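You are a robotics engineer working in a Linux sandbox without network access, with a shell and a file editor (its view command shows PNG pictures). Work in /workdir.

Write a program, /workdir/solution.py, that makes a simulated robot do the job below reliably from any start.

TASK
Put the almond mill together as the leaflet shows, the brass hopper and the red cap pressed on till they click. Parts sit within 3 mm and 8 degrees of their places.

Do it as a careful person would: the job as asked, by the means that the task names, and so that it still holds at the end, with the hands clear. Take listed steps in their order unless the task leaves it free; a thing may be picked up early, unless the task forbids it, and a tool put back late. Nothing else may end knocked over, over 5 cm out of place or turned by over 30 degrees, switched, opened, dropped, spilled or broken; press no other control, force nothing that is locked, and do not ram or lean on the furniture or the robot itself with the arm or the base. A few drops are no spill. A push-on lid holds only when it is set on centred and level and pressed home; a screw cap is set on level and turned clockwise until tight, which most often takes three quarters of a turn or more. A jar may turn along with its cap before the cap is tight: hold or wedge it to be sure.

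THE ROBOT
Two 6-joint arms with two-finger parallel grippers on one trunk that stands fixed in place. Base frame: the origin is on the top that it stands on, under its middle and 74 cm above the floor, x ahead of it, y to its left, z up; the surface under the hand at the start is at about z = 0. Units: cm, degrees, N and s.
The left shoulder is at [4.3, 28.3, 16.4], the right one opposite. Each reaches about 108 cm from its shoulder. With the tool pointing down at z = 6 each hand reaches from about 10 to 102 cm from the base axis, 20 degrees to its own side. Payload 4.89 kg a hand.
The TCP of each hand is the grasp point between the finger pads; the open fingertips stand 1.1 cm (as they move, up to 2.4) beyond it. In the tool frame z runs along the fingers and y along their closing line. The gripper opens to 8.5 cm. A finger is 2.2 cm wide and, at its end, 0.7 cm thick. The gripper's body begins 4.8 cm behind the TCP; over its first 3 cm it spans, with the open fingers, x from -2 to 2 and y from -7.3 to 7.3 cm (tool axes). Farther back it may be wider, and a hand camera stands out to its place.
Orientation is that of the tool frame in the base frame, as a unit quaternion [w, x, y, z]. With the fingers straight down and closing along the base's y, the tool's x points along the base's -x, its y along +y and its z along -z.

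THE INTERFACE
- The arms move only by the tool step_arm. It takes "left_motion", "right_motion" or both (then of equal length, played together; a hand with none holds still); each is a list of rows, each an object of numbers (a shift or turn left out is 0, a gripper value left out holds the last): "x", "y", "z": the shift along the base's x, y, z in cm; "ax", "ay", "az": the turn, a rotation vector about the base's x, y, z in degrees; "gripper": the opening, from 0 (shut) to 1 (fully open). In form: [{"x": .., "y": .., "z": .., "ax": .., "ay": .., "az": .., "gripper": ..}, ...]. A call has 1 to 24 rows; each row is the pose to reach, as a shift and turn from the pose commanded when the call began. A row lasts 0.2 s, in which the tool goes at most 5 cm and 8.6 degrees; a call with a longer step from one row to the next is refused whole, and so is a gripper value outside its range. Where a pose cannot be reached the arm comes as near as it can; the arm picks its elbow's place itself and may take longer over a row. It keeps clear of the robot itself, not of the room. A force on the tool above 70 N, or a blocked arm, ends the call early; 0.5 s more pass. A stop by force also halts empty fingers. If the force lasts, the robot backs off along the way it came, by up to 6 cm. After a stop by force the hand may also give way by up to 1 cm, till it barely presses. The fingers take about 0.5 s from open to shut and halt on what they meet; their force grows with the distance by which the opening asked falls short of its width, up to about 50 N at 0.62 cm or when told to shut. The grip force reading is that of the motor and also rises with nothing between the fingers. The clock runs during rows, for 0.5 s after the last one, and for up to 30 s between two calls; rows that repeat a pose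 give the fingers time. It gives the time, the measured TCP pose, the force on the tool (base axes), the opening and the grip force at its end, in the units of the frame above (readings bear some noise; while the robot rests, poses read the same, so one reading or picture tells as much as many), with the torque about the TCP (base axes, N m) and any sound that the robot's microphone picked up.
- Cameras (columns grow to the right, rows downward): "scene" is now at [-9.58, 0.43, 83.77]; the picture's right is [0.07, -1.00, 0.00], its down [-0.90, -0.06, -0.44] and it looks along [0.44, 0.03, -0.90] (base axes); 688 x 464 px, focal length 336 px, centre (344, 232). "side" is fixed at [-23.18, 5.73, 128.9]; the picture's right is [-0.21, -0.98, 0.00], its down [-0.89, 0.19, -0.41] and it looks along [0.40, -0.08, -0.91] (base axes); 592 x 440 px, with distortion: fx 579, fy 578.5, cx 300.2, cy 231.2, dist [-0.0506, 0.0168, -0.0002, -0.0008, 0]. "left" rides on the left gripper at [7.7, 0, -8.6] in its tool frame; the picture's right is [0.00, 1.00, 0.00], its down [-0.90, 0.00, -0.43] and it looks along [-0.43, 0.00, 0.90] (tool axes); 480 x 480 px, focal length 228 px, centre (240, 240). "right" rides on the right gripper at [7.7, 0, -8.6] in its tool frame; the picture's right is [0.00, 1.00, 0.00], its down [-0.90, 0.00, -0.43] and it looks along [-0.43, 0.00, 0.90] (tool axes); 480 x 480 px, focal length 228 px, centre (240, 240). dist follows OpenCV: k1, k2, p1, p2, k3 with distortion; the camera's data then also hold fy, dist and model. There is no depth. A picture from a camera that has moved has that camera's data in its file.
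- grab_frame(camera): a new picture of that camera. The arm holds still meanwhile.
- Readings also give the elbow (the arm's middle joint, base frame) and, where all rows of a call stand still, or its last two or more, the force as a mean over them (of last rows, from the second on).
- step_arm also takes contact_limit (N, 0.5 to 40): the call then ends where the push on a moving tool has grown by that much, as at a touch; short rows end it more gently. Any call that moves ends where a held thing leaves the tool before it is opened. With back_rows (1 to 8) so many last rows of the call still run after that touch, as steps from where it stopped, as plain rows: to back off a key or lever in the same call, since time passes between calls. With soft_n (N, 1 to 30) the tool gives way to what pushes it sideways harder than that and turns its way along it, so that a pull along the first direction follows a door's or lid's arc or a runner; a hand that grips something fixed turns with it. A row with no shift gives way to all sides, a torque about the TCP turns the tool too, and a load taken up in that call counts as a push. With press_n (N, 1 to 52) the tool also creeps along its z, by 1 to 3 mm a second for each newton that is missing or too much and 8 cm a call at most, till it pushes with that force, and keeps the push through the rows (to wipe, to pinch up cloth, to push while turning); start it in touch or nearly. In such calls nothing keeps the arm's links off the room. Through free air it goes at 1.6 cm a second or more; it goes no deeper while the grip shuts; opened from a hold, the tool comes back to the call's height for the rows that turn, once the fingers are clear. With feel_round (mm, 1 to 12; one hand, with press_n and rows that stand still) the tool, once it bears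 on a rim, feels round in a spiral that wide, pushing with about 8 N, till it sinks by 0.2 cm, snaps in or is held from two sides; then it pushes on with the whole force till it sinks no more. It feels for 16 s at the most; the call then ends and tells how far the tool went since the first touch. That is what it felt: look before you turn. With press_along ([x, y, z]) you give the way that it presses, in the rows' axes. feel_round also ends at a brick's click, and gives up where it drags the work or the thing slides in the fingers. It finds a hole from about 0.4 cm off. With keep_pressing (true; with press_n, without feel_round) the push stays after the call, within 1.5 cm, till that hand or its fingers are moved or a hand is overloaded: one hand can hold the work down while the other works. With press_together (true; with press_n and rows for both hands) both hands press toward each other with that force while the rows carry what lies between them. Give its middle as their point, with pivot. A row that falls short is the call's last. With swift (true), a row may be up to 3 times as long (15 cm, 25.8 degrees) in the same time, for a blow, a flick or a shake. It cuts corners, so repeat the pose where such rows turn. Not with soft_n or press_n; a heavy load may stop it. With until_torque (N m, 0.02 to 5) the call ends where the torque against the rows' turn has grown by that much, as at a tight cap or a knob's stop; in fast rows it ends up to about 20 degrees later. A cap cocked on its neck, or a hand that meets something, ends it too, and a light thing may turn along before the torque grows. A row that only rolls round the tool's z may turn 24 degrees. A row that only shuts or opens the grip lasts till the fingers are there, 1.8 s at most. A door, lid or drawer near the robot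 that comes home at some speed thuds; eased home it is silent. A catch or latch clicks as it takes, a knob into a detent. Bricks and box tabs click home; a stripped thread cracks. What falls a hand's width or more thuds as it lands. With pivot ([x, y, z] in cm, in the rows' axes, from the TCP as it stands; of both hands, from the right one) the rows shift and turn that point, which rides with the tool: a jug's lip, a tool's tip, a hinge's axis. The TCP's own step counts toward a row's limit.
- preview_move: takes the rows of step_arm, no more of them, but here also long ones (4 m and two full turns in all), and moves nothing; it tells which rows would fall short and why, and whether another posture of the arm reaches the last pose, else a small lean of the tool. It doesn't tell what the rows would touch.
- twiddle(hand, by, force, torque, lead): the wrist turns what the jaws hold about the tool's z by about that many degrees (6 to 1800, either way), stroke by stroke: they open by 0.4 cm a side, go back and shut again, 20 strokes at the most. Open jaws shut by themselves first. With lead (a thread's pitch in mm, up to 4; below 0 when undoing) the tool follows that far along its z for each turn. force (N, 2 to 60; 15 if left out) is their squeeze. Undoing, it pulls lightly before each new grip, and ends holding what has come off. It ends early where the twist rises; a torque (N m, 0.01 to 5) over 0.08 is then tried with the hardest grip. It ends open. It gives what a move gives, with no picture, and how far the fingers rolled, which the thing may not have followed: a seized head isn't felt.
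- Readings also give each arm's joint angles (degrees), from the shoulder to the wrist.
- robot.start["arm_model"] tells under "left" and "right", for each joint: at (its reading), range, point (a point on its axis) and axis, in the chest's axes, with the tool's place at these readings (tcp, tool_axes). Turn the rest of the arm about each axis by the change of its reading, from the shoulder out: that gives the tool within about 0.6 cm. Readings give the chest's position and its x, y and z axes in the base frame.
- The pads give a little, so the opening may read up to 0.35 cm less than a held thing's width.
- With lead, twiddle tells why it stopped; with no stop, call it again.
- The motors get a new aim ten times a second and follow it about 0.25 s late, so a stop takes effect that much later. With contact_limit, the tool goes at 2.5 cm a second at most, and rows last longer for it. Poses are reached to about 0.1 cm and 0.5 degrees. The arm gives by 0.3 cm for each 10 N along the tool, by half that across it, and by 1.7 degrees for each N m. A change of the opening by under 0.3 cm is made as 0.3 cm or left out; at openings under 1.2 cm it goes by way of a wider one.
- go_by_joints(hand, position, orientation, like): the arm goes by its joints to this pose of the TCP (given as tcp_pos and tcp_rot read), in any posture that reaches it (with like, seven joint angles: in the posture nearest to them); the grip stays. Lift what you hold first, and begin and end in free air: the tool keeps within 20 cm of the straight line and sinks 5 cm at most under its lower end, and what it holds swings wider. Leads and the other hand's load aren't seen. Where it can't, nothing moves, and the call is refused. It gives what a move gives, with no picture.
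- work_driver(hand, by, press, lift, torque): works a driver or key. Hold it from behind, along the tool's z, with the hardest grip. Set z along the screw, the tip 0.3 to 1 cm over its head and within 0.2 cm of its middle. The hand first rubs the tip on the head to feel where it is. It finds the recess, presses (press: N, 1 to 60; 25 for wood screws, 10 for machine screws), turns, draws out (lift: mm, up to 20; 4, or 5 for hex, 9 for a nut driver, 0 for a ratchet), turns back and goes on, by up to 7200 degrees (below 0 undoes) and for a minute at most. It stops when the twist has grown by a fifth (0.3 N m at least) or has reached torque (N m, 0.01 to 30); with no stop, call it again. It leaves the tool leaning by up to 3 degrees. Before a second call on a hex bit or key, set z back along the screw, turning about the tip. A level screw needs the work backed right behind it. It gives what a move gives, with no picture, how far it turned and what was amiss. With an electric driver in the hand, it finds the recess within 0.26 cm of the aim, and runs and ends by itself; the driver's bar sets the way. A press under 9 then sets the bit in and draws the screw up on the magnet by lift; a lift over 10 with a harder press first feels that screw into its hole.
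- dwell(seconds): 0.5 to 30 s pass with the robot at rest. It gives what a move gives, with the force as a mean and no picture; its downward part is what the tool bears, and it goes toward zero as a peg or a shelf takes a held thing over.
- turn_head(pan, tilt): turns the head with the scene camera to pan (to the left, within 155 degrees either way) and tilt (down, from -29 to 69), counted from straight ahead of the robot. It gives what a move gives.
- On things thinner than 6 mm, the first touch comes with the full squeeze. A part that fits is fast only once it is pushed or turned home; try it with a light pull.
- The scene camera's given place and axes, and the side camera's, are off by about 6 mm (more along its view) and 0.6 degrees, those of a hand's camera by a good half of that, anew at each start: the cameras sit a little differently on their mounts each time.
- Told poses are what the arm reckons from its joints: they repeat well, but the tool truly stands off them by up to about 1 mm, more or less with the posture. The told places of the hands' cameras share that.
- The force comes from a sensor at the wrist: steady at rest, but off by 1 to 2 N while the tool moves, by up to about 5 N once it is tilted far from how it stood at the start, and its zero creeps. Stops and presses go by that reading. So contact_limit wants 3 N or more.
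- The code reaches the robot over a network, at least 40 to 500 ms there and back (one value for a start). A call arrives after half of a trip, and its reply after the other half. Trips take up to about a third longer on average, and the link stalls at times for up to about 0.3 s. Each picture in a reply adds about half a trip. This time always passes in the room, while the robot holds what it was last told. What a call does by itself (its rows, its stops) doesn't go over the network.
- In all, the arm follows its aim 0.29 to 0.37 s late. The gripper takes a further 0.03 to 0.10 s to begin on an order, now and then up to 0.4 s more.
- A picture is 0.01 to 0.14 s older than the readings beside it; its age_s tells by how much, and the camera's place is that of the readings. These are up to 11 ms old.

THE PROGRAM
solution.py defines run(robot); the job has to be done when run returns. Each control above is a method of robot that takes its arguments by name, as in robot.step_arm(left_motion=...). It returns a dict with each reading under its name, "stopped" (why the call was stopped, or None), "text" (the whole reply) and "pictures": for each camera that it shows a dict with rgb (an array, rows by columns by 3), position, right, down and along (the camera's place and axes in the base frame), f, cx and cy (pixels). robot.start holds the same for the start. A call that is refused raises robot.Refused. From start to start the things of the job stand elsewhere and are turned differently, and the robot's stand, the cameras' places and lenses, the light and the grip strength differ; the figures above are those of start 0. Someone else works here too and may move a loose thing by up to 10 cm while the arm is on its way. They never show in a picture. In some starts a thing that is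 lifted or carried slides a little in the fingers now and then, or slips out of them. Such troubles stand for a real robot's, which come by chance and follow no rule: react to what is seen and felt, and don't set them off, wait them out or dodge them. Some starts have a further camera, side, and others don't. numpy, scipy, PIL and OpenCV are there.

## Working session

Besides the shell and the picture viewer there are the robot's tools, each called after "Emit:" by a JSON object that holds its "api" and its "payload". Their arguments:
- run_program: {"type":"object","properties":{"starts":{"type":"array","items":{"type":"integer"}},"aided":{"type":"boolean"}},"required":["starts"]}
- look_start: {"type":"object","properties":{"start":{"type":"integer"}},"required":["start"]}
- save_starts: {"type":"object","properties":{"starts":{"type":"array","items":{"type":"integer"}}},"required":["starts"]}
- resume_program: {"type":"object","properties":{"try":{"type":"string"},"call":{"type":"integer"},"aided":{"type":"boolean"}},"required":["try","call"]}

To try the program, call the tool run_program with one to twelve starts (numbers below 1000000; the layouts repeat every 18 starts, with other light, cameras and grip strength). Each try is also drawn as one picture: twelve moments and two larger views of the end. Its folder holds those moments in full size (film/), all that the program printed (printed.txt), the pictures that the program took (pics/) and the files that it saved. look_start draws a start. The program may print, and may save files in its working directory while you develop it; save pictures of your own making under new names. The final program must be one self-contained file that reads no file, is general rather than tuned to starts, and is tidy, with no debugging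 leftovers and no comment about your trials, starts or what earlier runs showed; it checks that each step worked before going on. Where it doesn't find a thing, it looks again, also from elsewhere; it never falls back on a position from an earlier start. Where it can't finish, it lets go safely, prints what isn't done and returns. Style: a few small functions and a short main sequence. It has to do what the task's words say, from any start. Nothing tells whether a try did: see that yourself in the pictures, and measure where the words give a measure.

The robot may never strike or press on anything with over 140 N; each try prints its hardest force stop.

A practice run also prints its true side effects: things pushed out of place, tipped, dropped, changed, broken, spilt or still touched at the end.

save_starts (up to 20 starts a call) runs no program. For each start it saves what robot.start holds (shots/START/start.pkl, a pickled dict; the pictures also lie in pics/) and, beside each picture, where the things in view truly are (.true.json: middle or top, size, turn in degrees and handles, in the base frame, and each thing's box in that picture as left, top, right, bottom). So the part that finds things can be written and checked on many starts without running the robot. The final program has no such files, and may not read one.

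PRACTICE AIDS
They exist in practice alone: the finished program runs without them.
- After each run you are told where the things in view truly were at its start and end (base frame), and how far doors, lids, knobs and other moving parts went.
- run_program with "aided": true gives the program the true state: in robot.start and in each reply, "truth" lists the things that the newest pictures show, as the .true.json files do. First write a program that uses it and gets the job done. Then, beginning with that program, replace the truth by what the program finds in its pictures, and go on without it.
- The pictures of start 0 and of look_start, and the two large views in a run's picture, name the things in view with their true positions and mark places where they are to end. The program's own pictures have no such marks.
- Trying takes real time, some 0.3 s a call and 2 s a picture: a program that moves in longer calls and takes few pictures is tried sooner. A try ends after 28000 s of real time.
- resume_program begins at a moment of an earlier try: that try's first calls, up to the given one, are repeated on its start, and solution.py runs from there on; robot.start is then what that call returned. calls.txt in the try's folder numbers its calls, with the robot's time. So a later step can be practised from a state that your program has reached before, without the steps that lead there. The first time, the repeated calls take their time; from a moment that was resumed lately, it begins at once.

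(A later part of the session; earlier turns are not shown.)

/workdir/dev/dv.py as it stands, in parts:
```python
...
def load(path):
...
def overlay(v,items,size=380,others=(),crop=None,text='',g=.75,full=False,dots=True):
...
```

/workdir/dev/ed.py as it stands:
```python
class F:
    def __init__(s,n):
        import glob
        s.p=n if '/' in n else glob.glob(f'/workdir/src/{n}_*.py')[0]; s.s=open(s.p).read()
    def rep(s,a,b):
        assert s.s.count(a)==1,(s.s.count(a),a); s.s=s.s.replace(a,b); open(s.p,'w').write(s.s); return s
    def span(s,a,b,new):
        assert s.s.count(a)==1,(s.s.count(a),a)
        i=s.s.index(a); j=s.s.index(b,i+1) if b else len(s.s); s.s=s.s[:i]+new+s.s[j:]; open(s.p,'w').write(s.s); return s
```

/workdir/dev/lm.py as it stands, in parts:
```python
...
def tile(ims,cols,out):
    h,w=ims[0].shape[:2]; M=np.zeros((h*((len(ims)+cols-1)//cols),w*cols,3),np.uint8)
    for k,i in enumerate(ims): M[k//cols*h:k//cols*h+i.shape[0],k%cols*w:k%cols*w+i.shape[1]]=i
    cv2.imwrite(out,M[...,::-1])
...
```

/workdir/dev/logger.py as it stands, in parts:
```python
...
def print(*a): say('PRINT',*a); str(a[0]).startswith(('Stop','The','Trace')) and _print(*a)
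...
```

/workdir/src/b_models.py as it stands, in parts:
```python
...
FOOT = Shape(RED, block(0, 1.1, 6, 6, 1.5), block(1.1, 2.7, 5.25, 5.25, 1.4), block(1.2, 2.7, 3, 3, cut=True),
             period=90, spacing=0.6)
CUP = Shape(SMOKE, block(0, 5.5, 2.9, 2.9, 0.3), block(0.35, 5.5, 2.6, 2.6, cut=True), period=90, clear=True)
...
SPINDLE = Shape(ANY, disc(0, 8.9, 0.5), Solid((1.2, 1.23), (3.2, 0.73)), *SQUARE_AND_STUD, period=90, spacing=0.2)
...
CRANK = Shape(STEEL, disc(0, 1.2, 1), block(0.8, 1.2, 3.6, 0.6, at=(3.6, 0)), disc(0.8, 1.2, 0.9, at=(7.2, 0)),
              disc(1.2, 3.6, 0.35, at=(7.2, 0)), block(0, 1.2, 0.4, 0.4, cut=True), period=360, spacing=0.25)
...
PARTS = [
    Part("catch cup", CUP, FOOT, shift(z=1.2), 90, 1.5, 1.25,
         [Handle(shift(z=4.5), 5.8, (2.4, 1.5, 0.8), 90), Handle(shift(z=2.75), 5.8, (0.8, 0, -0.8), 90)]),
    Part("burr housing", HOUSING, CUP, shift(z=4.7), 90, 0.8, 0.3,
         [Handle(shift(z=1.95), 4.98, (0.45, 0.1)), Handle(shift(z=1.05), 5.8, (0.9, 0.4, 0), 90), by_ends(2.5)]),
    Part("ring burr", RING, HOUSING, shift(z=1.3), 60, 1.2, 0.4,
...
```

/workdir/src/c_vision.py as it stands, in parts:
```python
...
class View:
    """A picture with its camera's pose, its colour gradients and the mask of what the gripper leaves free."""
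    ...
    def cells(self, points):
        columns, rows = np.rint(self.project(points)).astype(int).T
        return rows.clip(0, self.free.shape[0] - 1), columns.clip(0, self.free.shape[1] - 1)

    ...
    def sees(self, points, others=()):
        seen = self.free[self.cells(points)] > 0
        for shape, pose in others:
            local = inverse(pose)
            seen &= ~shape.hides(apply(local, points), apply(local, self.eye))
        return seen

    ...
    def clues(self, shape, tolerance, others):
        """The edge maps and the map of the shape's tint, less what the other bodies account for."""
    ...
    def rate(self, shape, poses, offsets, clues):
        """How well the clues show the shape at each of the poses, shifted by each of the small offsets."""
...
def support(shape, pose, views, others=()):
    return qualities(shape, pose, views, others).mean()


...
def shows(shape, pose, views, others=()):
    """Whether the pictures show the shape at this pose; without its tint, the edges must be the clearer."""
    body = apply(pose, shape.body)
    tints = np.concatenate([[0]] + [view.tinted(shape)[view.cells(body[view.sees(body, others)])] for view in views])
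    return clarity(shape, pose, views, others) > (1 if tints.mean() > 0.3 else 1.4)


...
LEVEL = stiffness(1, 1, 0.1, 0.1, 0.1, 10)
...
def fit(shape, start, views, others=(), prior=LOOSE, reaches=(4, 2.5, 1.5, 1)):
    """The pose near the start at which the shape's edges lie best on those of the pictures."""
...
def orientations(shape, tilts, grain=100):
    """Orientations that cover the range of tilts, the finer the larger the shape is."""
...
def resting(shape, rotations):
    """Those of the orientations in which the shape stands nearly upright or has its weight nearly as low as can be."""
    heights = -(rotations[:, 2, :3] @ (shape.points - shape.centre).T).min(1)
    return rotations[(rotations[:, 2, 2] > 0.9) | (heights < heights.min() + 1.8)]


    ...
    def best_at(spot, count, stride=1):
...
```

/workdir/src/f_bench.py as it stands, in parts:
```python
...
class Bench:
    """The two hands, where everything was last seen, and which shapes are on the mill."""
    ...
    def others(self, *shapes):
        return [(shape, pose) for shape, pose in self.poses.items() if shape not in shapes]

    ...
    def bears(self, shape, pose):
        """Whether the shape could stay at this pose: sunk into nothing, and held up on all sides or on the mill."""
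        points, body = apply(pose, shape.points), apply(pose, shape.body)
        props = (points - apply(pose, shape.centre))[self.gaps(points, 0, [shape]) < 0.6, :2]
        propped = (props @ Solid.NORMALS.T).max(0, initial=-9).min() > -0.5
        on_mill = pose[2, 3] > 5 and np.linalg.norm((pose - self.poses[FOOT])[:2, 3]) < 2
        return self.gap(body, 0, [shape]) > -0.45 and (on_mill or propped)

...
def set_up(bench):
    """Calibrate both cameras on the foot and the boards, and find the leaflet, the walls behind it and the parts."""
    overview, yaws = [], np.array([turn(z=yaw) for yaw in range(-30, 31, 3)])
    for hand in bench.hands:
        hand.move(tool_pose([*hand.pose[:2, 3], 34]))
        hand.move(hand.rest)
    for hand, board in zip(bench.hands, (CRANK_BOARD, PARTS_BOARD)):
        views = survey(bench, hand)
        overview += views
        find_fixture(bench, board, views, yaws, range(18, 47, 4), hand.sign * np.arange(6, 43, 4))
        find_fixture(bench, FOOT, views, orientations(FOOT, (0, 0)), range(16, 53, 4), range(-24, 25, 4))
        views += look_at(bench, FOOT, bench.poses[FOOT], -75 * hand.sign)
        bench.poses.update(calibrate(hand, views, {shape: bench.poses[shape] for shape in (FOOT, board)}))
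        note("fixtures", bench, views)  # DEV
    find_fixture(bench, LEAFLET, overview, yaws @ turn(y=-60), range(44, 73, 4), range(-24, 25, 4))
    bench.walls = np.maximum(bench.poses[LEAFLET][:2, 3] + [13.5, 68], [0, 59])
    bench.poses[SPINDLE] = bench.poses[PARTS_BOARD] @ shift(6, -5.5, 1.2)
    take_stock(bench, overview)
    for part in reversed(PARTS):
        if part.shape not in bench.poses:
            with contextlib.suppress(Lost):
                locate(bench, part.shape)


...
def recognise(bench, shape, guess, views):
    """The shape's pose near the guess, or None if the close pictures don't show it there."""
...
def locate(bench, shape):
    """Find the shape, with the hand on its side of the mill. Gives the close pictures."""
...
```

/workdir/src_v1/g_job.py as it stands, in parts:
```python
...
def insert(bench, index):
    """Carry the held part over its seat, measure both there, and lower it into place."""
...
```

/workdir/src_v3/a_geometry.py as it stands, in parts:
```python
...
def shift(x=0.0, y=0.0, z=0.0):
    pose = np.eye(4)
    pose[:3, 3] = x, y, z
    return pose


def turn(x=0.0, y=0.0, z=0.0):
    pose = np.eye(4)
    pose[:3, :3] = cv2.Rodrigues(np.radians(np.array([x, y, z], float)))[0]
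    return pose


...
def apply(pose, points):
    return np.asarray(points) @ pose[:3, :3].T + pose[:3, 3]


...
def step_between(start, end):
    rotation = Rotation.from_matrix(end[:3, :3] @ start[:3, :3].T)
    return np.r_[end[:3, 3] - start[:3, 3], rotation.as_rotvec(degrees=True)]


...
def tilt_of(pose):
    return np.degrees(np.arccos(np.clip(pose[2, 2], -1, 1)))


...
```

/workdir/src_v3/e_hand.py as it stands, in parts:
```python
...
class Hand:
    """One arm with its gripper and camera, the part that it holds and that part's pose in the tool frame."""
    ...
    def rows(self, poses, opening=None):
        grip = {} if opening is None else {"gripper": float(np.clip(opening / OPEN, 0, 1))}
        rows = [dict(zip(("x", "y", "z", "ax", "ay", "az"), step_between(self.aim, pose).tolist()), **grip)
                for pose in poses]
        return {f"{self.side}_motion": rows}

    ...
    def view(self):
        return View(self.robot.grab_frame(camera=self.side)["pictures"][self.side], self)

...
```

```bash
cd /workdir && cat runs/021_start2011/printed.txt; tail -32 runs/021_start2011/calls.txt; ls runs/021_start2011 ; ls runs/021_start2011/pics | tail -12; ls runs/021_start2026/pics | head -70 | tr '\n' ' '; cat dev/dv.py | head -60
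```

```text
mill crank: it slipped out of the fingers
249 436.0 s step_arm
250 436.1 s grab_frame
251 441.3 s step_arm
252 441.4 s grab_frame
253 443.3 s step_arm
254 443.4 s grab_frame
255 447.9 s step_arm
256 447.9 s grab_frame
257 449.5 s step_arm
258 449.5 s grab_frame
259 451.1 s preview_move
260 452.7 s step_arm
261 456.2 s step_arm
262 459.1 s step_arm
263 459.1 s grab_frame
264 461.3 s step_arm
265 463.0 s step_arm
266 464.9 s step_arm
267 465.0 s preview_move
268 467.2 s step_arm
269 470.4 s step_arm
270 470.5 s grab_frame
271 472.7 s step_arm
272 472.8 s grab_frame
273 475.4 s step_arm
274 476.7 s step_arm
275 481.5 s step_arm
276 483.4 s step_arm
277 486.5 s step_arm
278 486.5 s grab_frame
279 488.5 s step_arm
280 488.6 s grab_frame
calls.txt
film
film.png
pics
printed.txt
solution.py
292_right.json
292_right.png
297_right.json
297_right.png
304_right.json
304_right.png
307_right.json
307_right.png
313_right.json
313_right.png
315_right.json
315_right.png
000_left.json 000_left.png 000_right.json 000_right.png 000_scene.json 000_scene.png 000_side.json 000_side.png 008_right.json 008_right.png 010_right.json 010_right.png 013_right.json 013_right.png 015_right.json 015_right.png 018_right.json 018_right.png 020_right.json 020_right.png 024_left.json 024_left.png 027_left.json 027_left.png 029_left.json 029_left.png 032_left.json 032_left.png 035_left.json 035_left.png 037_left.json 037_left.png 040_left.json 040_left.png 042_left.json 042_left.png 045_left.json 045_left.png 047_left.json 047_left.png 051_right.json 051_right.png 053_right.json 053_right.png 056_right.json 056_right.png 059_right.json 059_right.png 061_right.json 061_right.png 064_right.json 064_right.png 067_right.json 067_right.png 069_right.json 069_right.png 072_right.json 072_right.png 074_right.json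 074_right.png 077_right.json 077_right.png 079_right.json 079_right.png 083_left.json 083_left.png 085_left.json 085_left.png 088_left.json 088_left.png from lm import *
import sys,time; sys.path.insert(0,'../src')
from c_vision import *
np.set_printoptions(precision=2,suppress=True,linewidth=170)
class H: pass
def tool_of(p,R):
    T=np.eye(4);T[:3,:3]=R;T[:3,3]=p; return T
def load(path):
    L=pickle.load(open(path,'rb')); hands={}
    for s in ('left','right'):
        h=hands[s]=H(); h.mount_error=np.eye(4); M=[]
        for l in L:
            if l['side']==s:
                p=l['pic']; M.append(inverse(tool_of(l['p'],l['R']))@tool_of(p['position'],np.c_[p['right'],p['down'],p['along']]))
        h.told_mount=np.median(M,0)
    def V(i):
        h=hands[L[i]['side']]; h.width=L[i]['w']; v=View(L[i]['pic'],h); v.i=i; return v
    return L,hands,V
def overlay(v,items,size=380,others=(),crop=None,text='',g=.75,full=False,dots=True):
    px=np.vstack([v.project(apply(p,s.points)) for s,p in items]); c=(px.min(0)+px.max(0))/2; r=crop or max(np.ptp(px,axis=0))/2+7
    if full: c,r=np.array([239.5,239.5]),240
    k=size/(2*r); M=np.array([[k,0,size/2-k*c[0]],[0,k,size/2-k*c[1]]])
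    im=gam(cv2.warpAffine(v.rgb,M,(size,size),flags=cv2.INTER_CUBIC),g).copy()
    for s,p in items:
        e=v.edges_of(s,p,others)
        if len(e[0]) and dots:
            q=v.match(p,e,1.)[2]
            for u,w in zip(v.project(apply(p,e[0]))@M[:,:2].T+M[:,2],q): cv2.circle(im,(round(u[0]),round(u[1])),1 if size>250 and not full else 0,(0,255,0) if w>.35 else (255,0,255),-1)
    return lab(im,f'{getattr(v,"i","")} {text}')
SH={'mill foot':FOOT,'catch cup':CUP,'burr housing':HOUSING,'ring burr':RING,'burr spindle':SPINDLE,'hopper':HOPPER,'hopper lid':LID,'mill crank':CRANK,'spindle cap':CAP,'wooden grip':GRIP,'mill parts board':PARTS_BOARD,'crank board':CRANK_BOARD}
def true_pose(t):
    s=SH[t['name']]
    if 'board' in t['name']: return shift(*t['centre'][:2])@turn(z=t['yaw']+90)
    return shift(*t['centre'])@turn(z=t['yaw'])@shift(*-s.middle)
def tr(l,n): return [t for t in l['truth'] if t['name']==n][0]
from e_hand import *
import glob
class Run:
    def __init__(s,key):
        s.path=sorted(glob.glob(f'/workdir/runs/*{key}/log.pkl' if isinstance(key,str) else f'/workdir/runs/*_start{key}/log.pkl'))[-1]
        s.L=pickle.load(open(s.path,'rb')); s.start=s.L[0]['start']; s.hands={k:Hand(s,k) for k in('left','right')}; s.T={}
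        for l in s.L[:0:-1]: s.T.update({t['name']:t for t in l['truth'] or []})
    def V(s,i):
        l=s.L[i]; h=s.hands.get(l['side']); p=dict(l['pic']); p['rgb']=cv2.imdecode(np.frombuffer(p['rgb'],np.uint8),1)
        if h: h.width=l['w']
        v=View(p,h); v.i=i; return v
    def ids(s,side=None,*tags): return [i for i,l in enumerate(s.L) if i and side in(None,l['side']) and (not tags or l['tag'] in tags)]
def bundle(hand,views,bodies,reaches=(6,4,2.5,1.5,1,1),extra=None):
    """bodies: list of [shape,pose,prior]"""
    starts=[b[1] for b in bodies]; n=6+6*len(bodies)
    for reach in reaches:
        E=[[v.edges_of(b[0],b[1]) for b in bodies] for v in views]
        for it in range(3):
            M=np.zeros((n,n)); r=np.zeros(n); mount=hand.told_mount@hand.mount_error
            M[:6,:6]=stiffness([.5]*3+[.5]*3); r[:6]=M[:6,:6]@step_between(mount,hand.told_mount)
            for k,b in enumerate(bodies):
                sl=slice(6+6*k,12+6*k); M[sl,sl]+=b[2]; r[sl]+=b[2]@step_between(b[1],starts[k])
                for v,e in zip(views,E):
                    H,g=v.equations(b[1],e[k],reach,v.eye); J=np.zeros((6,n)); J[:,:6]=-np.kron(np.eye(2),v.tool[:3,:3])
                    A=np.eye(6); A[:3,3:]=np.radians(np.cross(np.eye(3),v.eye-b[1][:3,3])).T; J[:,sl]=A
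```

View /workdir/runs/021_start2011/film.png

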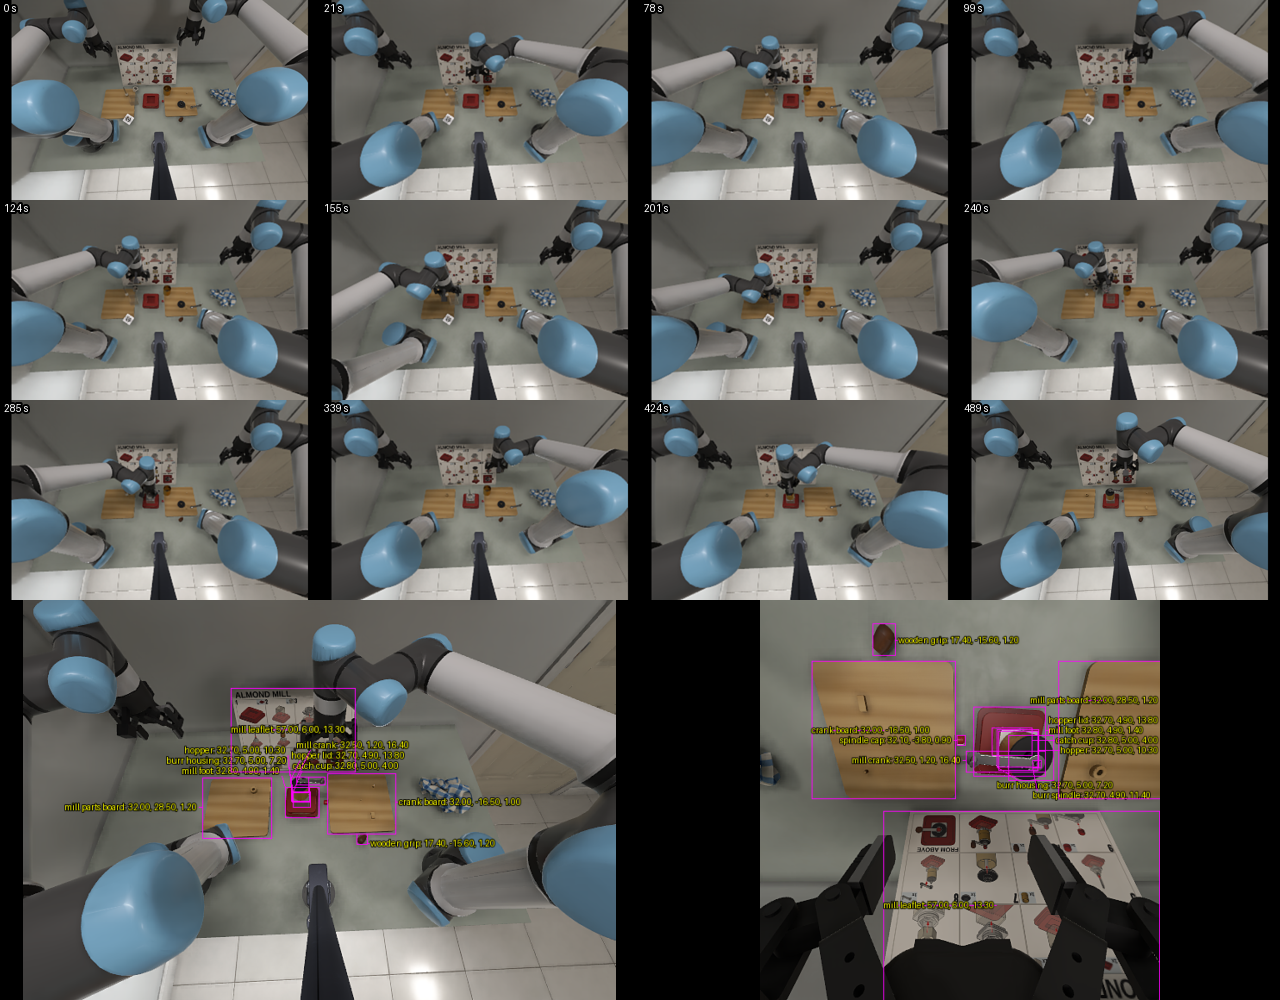

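```bash
cd /workdir && cat runs/021_start2011/pics/315_right.json; echo; free -g | head -2; nproc; sed -n 60,120p dev/dv.py; cat dev/lm.py | head -30; ls shots | head -50 | tr '\n' ' '
```

```text
{"position": [27.26, -4.06, 37.65], "right": [0.0003, 1.0, 0.003], "down": [0.9059, -0.0016, 0.4234], "along": [0.4234, 0.0026, -0.9059], "f": 228.4, "cx": 240.0, "cy": 240.0, "age_s": 0.037}
               total        used        free      shared  buff/cache   available
Mem:               3           0           3           0           0           3
2
                    A=np.eye(6); A[:3,3:]=np.radians(np.cross(np.eye(3),v.eye-b[1][:3,3])).T; J[:,sl]=A
                    M+=J.T@H@J; r+=J.T@g
            x=np.linalg.solve(M,r); hand.mount_error=inverse(hand.told_mount)@nudged(mount,x[:6])
            for k,b in enumerate(bodies): b[1]=nudged(b[1],x[6+6*k:12+6*k])
            for v in views: v.place(hand.mount_error)
    return np.sqrt(np.diag(np.linalg.inv(M)))[:6]
SH['mill leaflet']=LEAFLET
def noted(key,pat):
    import re, f_bench
    f_bench.note=lambda *a:None
    R=Run(key)
    for k,m in R.L[0]['mounts'].items(): R.hands[k].mount=m
    for n in R.L[0]['notes']:
        what,ids,P,name=n[:4]
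        if re.search(pat,f'{what} {name} v{ids[-1]}$'):
            b=f_bench.Bench(R); b.hands=[R.hands['right'],R.hands['left']]; b.hand=R.hands[R.L[ids[-1]]['side']]; b.poses={SH[k]:p for k,p in P.items()}; b.R=R; b.note=n
            b.truth={t['name']:t for l in R.L[1:ids[-1]+1] for t in l['truth'] or []}
            yield b,SH.get(name),[R.V(i) for i in ids]
import pickle,sys,numpy as np,cv2
def tile(ims,cols,out):
    h,w=ims[0].shape[:2]; M=np.zeros((h*((len(ims)+cols-1)//cols),w*cols,3),np.uint8)
    for k,i in enumerate(ims): M[k//cols*h:k//cols*h+i.shape[0],k%cols*w:k%cols*w+i.shape[1]]=i
    cv2.imwrite(out,M[...,::-1])
def lab(im,t):
    im=np.ascontiguousarray(im); cv2.putText(im,str(t),(2,12),0,.42,(255,255,0),1,cv2.LINE_AA); return im
def gam(im,g=.7): return (255*(im/255.)**g).astype(np.uint8)
0 1 10 1000 11 12 13 14 15 16 17 18 19 2 3 36 4 5 54321 6 7 8 9 
```

```bash
cd /workdir && (dmesg 2>/dev/null | tail -5; cat /sys/fs/cgroup/memory.events /sys/fs/cgroup/memory.max 2>/dev/null); cat > dev/rp.py <<'E'
"""replay of a final-build run from its pics folder"""
import sys,glob,json,pickle,re,os,time,resource
sys.path.insert(0,'../src')
from dv import overlay,tile,lab,gam
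import f_bench,g_job,c_vision,a_geometry
from g_job import *
f_bench.note=g_job.note=lambda *a:None
np.set_printoptions(precision=2,suppress=True,linewidth=170)
S0=pickle.load(open('/workdir/shots/0/start.pkl','rb'))
def pic(path):
    p=json.load(open(path[:-4]+'.json')); p['rgb']=cv2.imread(path)[...,::-1].copy(); p['name']=os.path.basename(path)[:-4]; return p
def pics(run): return [p for p in sorted(glob.glob(f'/workdir/runs/{run}/pics/*.png')) if '/000_' not in p]
class Fake:
    class Refused(Exception): pass
    def __init__(s,run): s.start=S0; s.P=pics(run); s.i=0
    def grab_frame(s,camera):
        p=s.P[s.i]; s.i+=1; assert camera in p,(camera,p); return {'pictures':{camera:pic(p)}}
    def preview_move(s,**k): return {'text':''}
def play(s,poses,opening=None,**o):
    s.aim=s.pose=poses[-1]
    if opening is not None: s.width=opening
    return True
Hand.play=play
_v=View.__init__
def vi(s,p,h): _v(s,p,h); s.i=p.get('name','')
View.__init__=vi
def mem(): return resource.getrusage(resource.RUSAGE_SELF).ru_maxrss//1024
def mill_at(b,x,y,yaw,upto):
    b.poses[FOOT]=shift(x,y)@turn(z=yaw)
    for p in PARTS[:upto]: b.poses[p.shape]=b.poses[p.base]@p.seat; b.mill.append(p.shape)
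E
cat > dev/m1.py <<'E'
from rp import *
R=Fake('021_start2011'); b=Bench(R); print('base',mem())
mill_at(b,32.75,4.93,-93,6); b.may_lie.add(CRANK)
V=[View(pic(p),b.hand) for p in R.P[-2:]]
g=b.poses[SPINDLE]@PARTS[6].seat
for p in PARTS: print(p.name,len(orientations(p.shape,(0,24))),len(orientations(p.shape,(36,180))),len(resting(p.shape,orientations(p.shape,(0,180),130))))
t=time.time(); r=recognise(b,CRANK,g,V); print(time.time()-t,mem(),None if r is None else apply(r,CRANK.middle))
E
./py m1.py
```

```text
base 89
catch cup 216 3375 595
burr housing 336 4496 565
ring burr 40 612 432
burr spindle 396 5401 1616
hopper 24 415 261
hopper lid 21 273 99
mill crank 864 13680 3064
spindle cap 9 99 108
wooden grip 9 103 108
9.863141059875488 2193 [32.62  1.15 16.23]
```

```bash
cd /workdir && cat > dev/fix1.py <<'E'
from ed import F
F('c').span('''    def best_at(spot, count, stride=1):''','''    if len(spots) > 16:''','''    def best_at(spot, count, stride=1):
        here, found = shift(*spot) @ poses[::stride], []
        middle = apply(here[0], shape.middle)
        seeing = [view for view in views if view.sees(middle + offsets[::37]).mean() > 0.7]
        seeing = sorted(seeing, key=lambda view: np.linalg.norm(view.eye - middle))[:4]
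        for batch in np.array_split(here, len(here) // 300 + 1):
            ratings = sum((view.rate(shape, batch, offsets, clues[view]) for view in seeing), np.zeros((1, 1)))
            found += [(-ratings[row].max() / (len(seeing) + 0.3), shift(*offsets[ratings[row].argmax()]) @ batch[row])
                      for row in np.argsort(-ratings.max(1))[:count]]
        return sorted(found, key=lambda rated: rated[0])[:count]

''')
E
./py fix1.py && ./py m1.py | tail -1; cat > dev/c1.py <<'E'
from rp import *
R=Fake('021_start2026'); b=Bench(R)
class Stop(Exception): pass
ims=[]
T=shift(42.7,31.5,3.8)@turn(z=-152)@shift(*-CUP.middle)
def note(what,b,V,sh=None,p=None,*r):
    if what=='fixtures': print(what,step_between(b.hand.told_mount,b.hand.mount),[(f'{support(s,p,V):.2f}',p[:3,3]) for s,p in b.poses.items()])
    elif what=='stock':
        print(what,[(p.name,apply(b.poses[p.shape],p.shape.middle)) for p in PARTS if p.shape in b.poses],[apply(h,CUP.middle) for h in b.hints.get(CUP,[])])
        q=fit(CUP,T,V,b.others(CUP),LEVEL); print(' true cup',apply(q,CUP.middle),support(CUP,q,V,b.others(CUP)),[round(v.noise,2) for v in V])
        for v in V:
            if 'left' in v.i and len(ims)<4: ims.append(overlay(v,[(CUP,q)],320,dots=False,crop=60))
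    else:
        body=apply(p,sh.body); O=b.others(sh)
        tv=np.vstack([v.tints[v.cells(body[v.sees(body,O)])] for v in V])
        print(what,[q.name for q in PARTS if q.shape is sh],V[-1].i,apply(p,sh.middle),f'tilt {tilt_of(p):.0f} sup {support(sh,p,V,O):.2f}',shows(sh,p,V,O),b.bears(sh,p),np.median(tv,0))
        if sh is CUP and np.linalg.norm(apply(p,sh.middle)-[42.7,31.5,3.8])<4 and len(ims)<12:
            for v in V: ims.append(overlay(v,[(sh,p)],320,dots=False)); ims.append(overlay(v,[(sh,p)],320))
f_bench.note=note
try:
    set_up(b); locate(b,CUP)
except (AssertionError,Trouble,IndexError) as e: print('end',repr(e))
tile(ims,4,'o.png'); print(mem())
E
./py c1.py
```

```text
5.8553924560546875 240 [32.62  1.15 16.23]
fixtures [ 0.18 -0.04  0.04 -0.03  0.    0.19] [('0.75', array([ 37.12, -21.53,   0.01])), ('0.71', array([41.63,  0.22, -0.01]))]
fixtures [ 0.27 -0.05 -0.03 -0.13 -0.22  0.07] [('0.39', array([ 37.12, -21.53,   0.01])), ('0.62', array([41.49, -0.  , -0.01])), ('0.69', array([34.45, 23.27,  0.01]))]
stock [('burr housing', array([26.57, 23.44,  2.4 ])), ('ring burr', array([34.98, 12.81,  2.27])), ('burr spindle', array([41.41, 19.05,  6.61])), ('hopper', array([ 44.82, -19.03,   4.18])), ('hopper lid', array([ 37.12, -28.24,   2.01])), ('mill crank', array([ 48.76, -27.81,   2.15])), ('spindle cap', array([ 37.69, -10.53,   1.81])), ('wooden grip', array([ 35.73, -14.94,   2.85]))] [array([42.67, 31.33,  3.87]), array([ 27.73, -19.44,   3.55]), array([26.29, 16.9 ,  3.78])]
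 true cup [42.67 31.31  3.84] 0.29457111110032425 [1.48, 1.51, 1.48, 1.56, 2.26, 2.35, 2.27, 2.47]
not recognised ['catch cup'] 042_left [42.66 31.29  3.85] tilt 1 sup 0.29 False True [0.15 0.2  1.33]
end AssertionError(('right', '/workdir/runs/021_start2026/pics/045_left.png'))
325
```

View /workdir/dev/o.png

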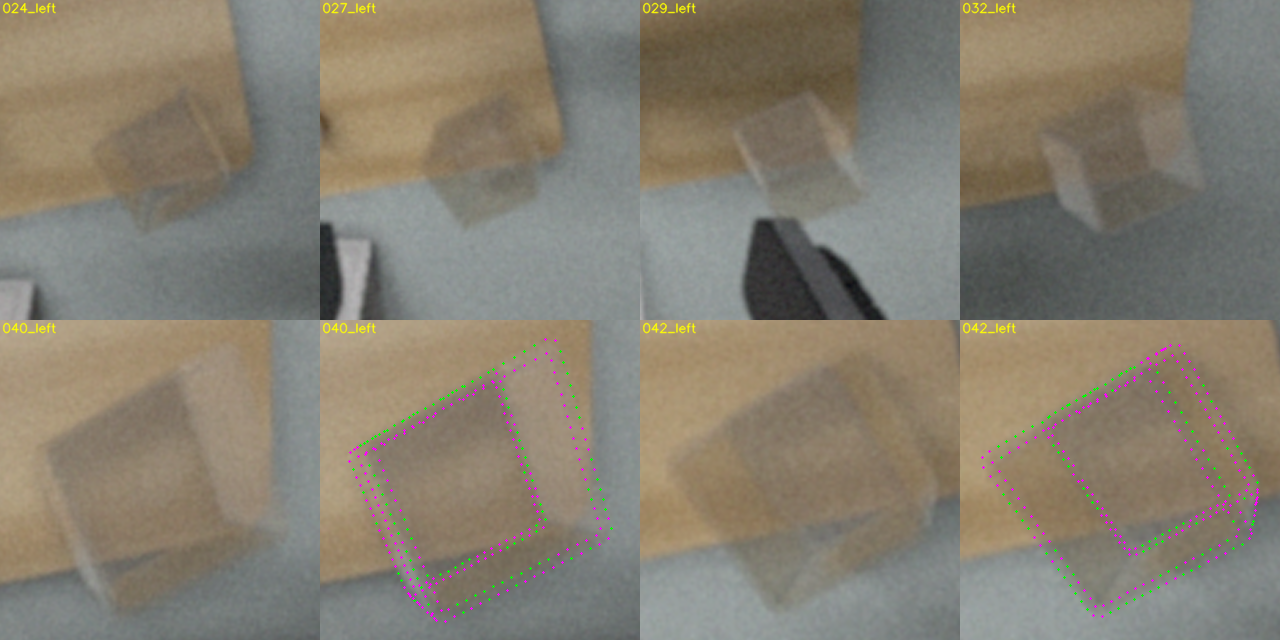

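```bash
cd /workdir && grep -n "array_split" src/c_vision.py && cat dev/st.py && cat > dev/nz.py <<'E'
from rp import *
b=Bench(Fake('021_start2026')); rows=[]
for d in sorted(glob.glob('/workdir/runs/0[12]*')):
    P=pics(os.path.basename(d))
    for h in b.hands:
        q=[p for p in P if h.side in p]
        if len(q)>1:
            v=View(pic(q[1]),h); rows.append((v.noise,os.path.basename(d),h.side,v.rgb.mean()))
seen=set()
for r in sorted(rows,reverse=True):
    k=(r[1][4:],r[2])
    if k not in seen: seen.add(k); print(f'{r[0]:.2f} {r[1]} {r[2][0]} {r[3]:.0f}',end=' | ')
E
./py nz.py
```

```text
260:        for batch in np.array_split(here, len(here) // 300 + 1):
import sys,glob,re,collections,numpy as np
D=collections.defaultdict(list)
for k in sys.argv[1:]:
  for f in glob.glob(f'/workdir/runs/{k}*/notes.txt'):
    last=None
    for l in open(f):
        m=re.search(r'\] (located|pregrasp|held) ([a-z ]+) v\d+ sup ([\d.]+)(?: at \[\s*\S+\s+\S+\s+([\d.]+))?',l)
        if m:
            D[m[2],m[1]+('-mill' if m[4] and float(m[4])>6.9 else '')].append(float(m[3])); last=m[2]
        if '] lowered [0. 0.]' in l: D[last,'tries'].append(1)
        elif '] lowered' in l and D[last,'tries']: D[last,'tries'][-1]+=1
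for n in sorted({k[0] for k in D}):
    print(n.ljust(13),' | '.join(f'{k[1]} {np.sort(v)[:2].round(2).tolist()} {np.median(v):.2f}' for k,v in sorted(D.items()) if k[0]==n and k[1]!='tries'),'| tries',dict(collections.Counter(D[n,'tries'])))
2.44 014_start4 r 97 | 2.39 018_start7 l 106 | 2.35 021_start2026 l 83 | 2.35 020_start2008 r 86 | 2.33 017_start3 l 88 | 2.29 021_start2014 r 96 | 2.27 020_start2004 r 87 | 2.18 020_start2006 l 83 | 2.12 019_start4 l 97 | 2.05 019_start12 l 89 | 1.88 021_start2017 r 122 | 1.83 014_start2 l 96 | 1.80 016_start16 r 96 | 1.69 020_start2008 l 89 | 1.62 019_start12 r 91 | 1.60 016_start0 r 79 | 1.51 021_start2026 r 83 | 1.50 016_start8 l 84 | 1.50 020_start2001 l 101 | 1.49 021_start2010 l 122 | 1.47 021_start2011 r 81 | 1.43 021_start2013 r 92 | 1.43 018_start7 r 120 | 1.34 020_start2005 r 90 | 1.32 021_start2015 l 81 | 1.27 020_start2002 l 86 | 1.26 020_start2004 l 81 | 1.16 014_start6 l 110 | 1.13 014_start15 r 97 | 1.12 014_start1 r 108 | 1.12 021_start2015 r 89 | 1.07 020_start2000 r 87 | 1.06 021_start2011 l 64 | 1.00 020_start2003 l 99 | 0.97 020_start2005 l 95 | 0.97 020_start2002 r 91 | 0.92 020_start2006 r 93 | 0.89 021_start2013 l 77 | 0.88 021_start2010 r 99 | 0.86 019_start10 r 96 | 0.85 021_start2016 r 91 | 0.80 013_start108 l 88 | 0.77 021_start2012 l 90 | 0.73 021_start2009 l 104 | 0.72 018_start6 r 105 | 0.72 012_start108 r 88 | 0.71 016_start9 r 78 | 0.70 014_start13 l 88 | 0.68 013_start1000 l 95 | 0.65 014_start1 l 79 | 0.65 013_start5 r 75 | 0.64 016_start0 l 81 | 0.64 017_start2 r 83 | 0.61 017_start16 l 111 | 0.60 021_start2012 r 98 | 0.58 016_start17 r 89 | 0.58 020_start2000 l 75 | 0.55 021_start2009 r 86 | 0.53 021_start2016 l 90 | 0.53 020_start2001 r 97 | 0.52 021_start2017 l 90 | 0.51 016_start9 l 84 | 0.51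 014_start13 r 84 | 0.51 018_start5 l 87 | 0.51 016_start8 r 98 | 0.49 016_start14 l 106 | 0.49 020_start2007 l 97 | 0.48 020_start2007 r 109 | 0.47 019_start10 l 95 | 0.45 014_start11 l 86 | 0.44 020_start2003 r 96 | 0.44 016_start17 l 85 | 0.44 014_start3 r 90 | 0.44 013_start1000 r 81 | 0.43 016_start14 r 96 | 0.42 021_start2014 l 94 | 0.42 017_start11 r 82 | 0.36 019_start15 l 72 | 
```

```bash
cd /workdir && cat > dev/nz2.py <<'E'
from rp import *
def stats(rgb):
    lab=cv2.cvtColor(rgb.astype(np.float32)/255,cv2.COLOR_RGB2Lab)*np.float32([1,1.4,1.4]); out=[]
    for s in (.6,.9,1.2,1.5):
        l=cv2.GaussianBlur(lab,(0,0),s); gx,gy=(cv2.Sobel(l,-1,*o,scale=.125) for o in((1,0),(0,1))); out.append(2*np.median((gx**2+gy**2).reshape(-1,3),0))
    f=rgb.astype(np.float32); k=np.outer([1,-2,1],[1,-2,1])/6
    grain=1.48*np.median(np.abs(cv2.filter2D(f,-1,k)))
    g=f.mean(2); m=lambda im:np.percentile(np.hypot(cv2.Sobel(im,-1,1,0),cv2.Sobel(im,-1,0,1)),99.7)
    return grain,m(cv2.GaussianBlur(g,(0,0),1.5))/m(g),out
rows=[]
for d in sorted(glob.glob('/workdir/runs/02*')):
    for side in('left','right'):
        q=[p for p in pics(os.path.basename(d)) if side in p]; g,bl,o=stats(pic(q[1])['rgb']); rows.append((bl,g,d[-4:]+side[0],o))
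print(' | '.join(f'{n} soft {bl:.2f} grain {g:.1f}' for bl,g,n,o in sorted(rows,key=lambda r:r[0])))
for bl,g,n,o in rows:
    if n in('2026l','2007l','2010l'): print(n,*o)
E
./py nz2.py; cat dev/cup3.py dev/mc1.py | head -60
```

```text
2009l soft 0.40 grain 0.7 | 2013r soft 0.41 grain 1.0 | 2010l soft 0.43 grain 1.0 | 2006l soft 0.43 grain 1.2 | 2017l soft 0.44 grain 0.5 | 2005r soft 0.45 grain 1.0 | 2012l soft 0.46 grain 0.7 | 2003l soft 0.46 grain 0.7 | 2008l soft 0.46 grain 1.0 | 2016r soft 0.47 grain 0.7 | 2006r soft 0.47 grain 0.7 | 2013l soft 0.48 grain 0.7 | 2005l soft 0.48 grain 0.7 | 2015l soft 0.48 grain 1.0 | 2002l soft 0.49 grain 0.7 | 2003r soft 0.49 grain 0.5 | 2007l soft 0.50 grain 0.5 | 2009r soft 0.50 grain 0.5 | 2004r soft 0.50 grain 1.2 | 2010r soft 0.52 grain 0.7 | 2014r soft 0.55 grain 1.2 | 2007r soft 0.55 grain 0.5 | 2000r soft 0.56 grain 0.7 | 2011r soft 0.56 grain 1.0 | 2000l soft 0.56 grain 0.5 | 2001r soft 0.56 grain 0.5 | 2014l soft 0.57 grain 0.5 | 2008r soft 0.57 grain 1.2 | 2016l soft 0.57 grain 0.5 | 2026r soft 0.57 grain 1.0 | 2001l soft 0.58 grain 1.0 | 2002r soft 0.59 grain 0.7 | 2004l soft 0.59 grain 0.7 | 2011l soft 0.62 grain 0.7 | 2017r soft 0.63 grain 1.0 | 2012r soft 0.63 grain 0.5 | 2026l soft 0.64 grain 1.2 | 2015r soft 0.64 grain 0.7
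2007l [0.16 0.09 0.09] [0.13 0.05 0.05] [0.11 0.03 0.03] [0.11 0.02 0.02]
2010l [0.48 0.32 0.33] [0.32 0.17 0.17] [0.24 0.09 0.1 ] [0.21 0.05 0.06]
2026l [0.66 0.57 0.56] [0.39 0.29 0.28] [0.26 0.15 0.15] [0.19 0.09 0.09]
from dv import *
from f_bench import *
from multiprocessing import Pool
def job(key):
    out=[]
    for n,(b,sh,V) in enumerate(noted(key,'^stock')):
        t=b.truth['catch cup']
        if np.linalg.norm(b.poses[FOOT][:2,3]-t['centre'][:2])<1: break
        if sum(v.sees(np.array([t['centre']]))[0] for v in V)<2: continue
        b.poses.pop(CUP,None); b.mill=[s for s in SH.values() if s is not CUP]
        if n: b.may_lie.add(CUP)
        take_stock(b,V); H=([b.poses[CUP]] if CUP in b.poses else [])+b.hints[CUP]
        out.append(('' if CUP in b.poses else '?')+','.join(f'{support(CUP,p,V,b.others(CUP)):.2f}'[1:]+'T'*int(np.linalg.norm(apply(p,CUP.middle)-t['centre'])<1.5) for p in H))
    for b,sh,V in noted(key,'(located|not recognised) catch cup'):
        t=b.truth['catch cup']
        if V[-1].i>14: b.may_lie.add(CUP)
        g=b.poses[CUP]; near=np.linalg.norm((apply(g,CUP.middle)-t['centre'])[:2])<2; p=recognise(b,CUP,g,V)
        if p is None: out.append('MISS' if near else '-')
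        else: out.append('ok' if np.linalg.norm(apply(p,CUP.middle)-t['centre'])<.6 and abs(tilt_of(p)-t['tilt'])<6 else f'BAD{V[-1].i}:{support(CUP,p,V,b.others(CUP)):.2f}:{tilt_of(p):.0f}/{t["tilt"]}')
    print(key,*out)
if __name__=='__main__':
    cv2.setNumThreads(1); Pool(2).map(job,[f.split('/')[-1] for f in sorted(glob.glob('/workdir/runs/'+sys.argv[1]))],1)
from dv import *
from g_job import *
from multiprocessing import Pool
def job(key):
    rng=np.random.default_rng(int(key.split('start')[1])); out=[]
    for b,sh,V in noted(key,'^pregrasp'):
        part=[p for p in PARTS if p.shape is sh][0]; a=b.poses[sh][:2,3].copy(); f=b.poses[FOOT][:2,3]; del b.poses[sh]
        b.walls=np.maximum(b.poses[LEAFLET][:2,3]+[13.5,68],[0,59]); n=0
        for h in b.hands: h.reaches=lambda *a:True
        for _ in range(200):
            R=np.eye(4); R[:3,:3]=Rotation.random(random_state=rng).as_matrix(); R=sh.toppled(R); P=apply(R,sh.points)
            xy=a+(f-a)*rng.random()+rng.normal(0,7,2); z=rng.integers(2); p=shift(*xy-P.mean(0)[:2],z-P[:,2].min())@R
            ok=lambda p:b.gap(apply(p,sh.points)+.03*UP)>-.005 and b.gap(apply(p,sh.centre)[None]*[1,1,0]+(z+.1)*UP)<.15
            if not ok(p): continue
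            d=unit(rng.normal(size=2))*.1
            for k in range(60):
                if not ok(shift(*d)@p): break
                p=shift(*d)@p
            b.poses[sh]=p; h0=b.hand
            if b.hand.sign*(p[1,3]-f[1])<-5: b.hand=b.hands[b.hand is b.hands[0]]
            res=[]
            for _ in range(2):
                try: choose_grasp(b,part); res.append(1); break
                except Trouble: res.append(0); b.hand=b.hands[b.hand is b.hands[0]]
            b.hand=h0; out.append(res[0])
            if not res[0]: print(key,part.name,round(tilt_of(p)),apply(p,sh.middle).round(1),'other hand',res[1],[n for n,s in SH.items() if s in b.poses and s is not sh and s.depth(apply(inverse(b.poses[s])@p,sh.points)).max()>-1.5])
            del b.poses[sh]; n+=1
            if n==4: break
    return out
if __name__=='__main__':
    cv2.setNumThreads(1); o=sum(Pool(2).map(job,['016_start0','016_start9','016_start10','016_start12'],1),[]); print(len(o),sum(o))
```

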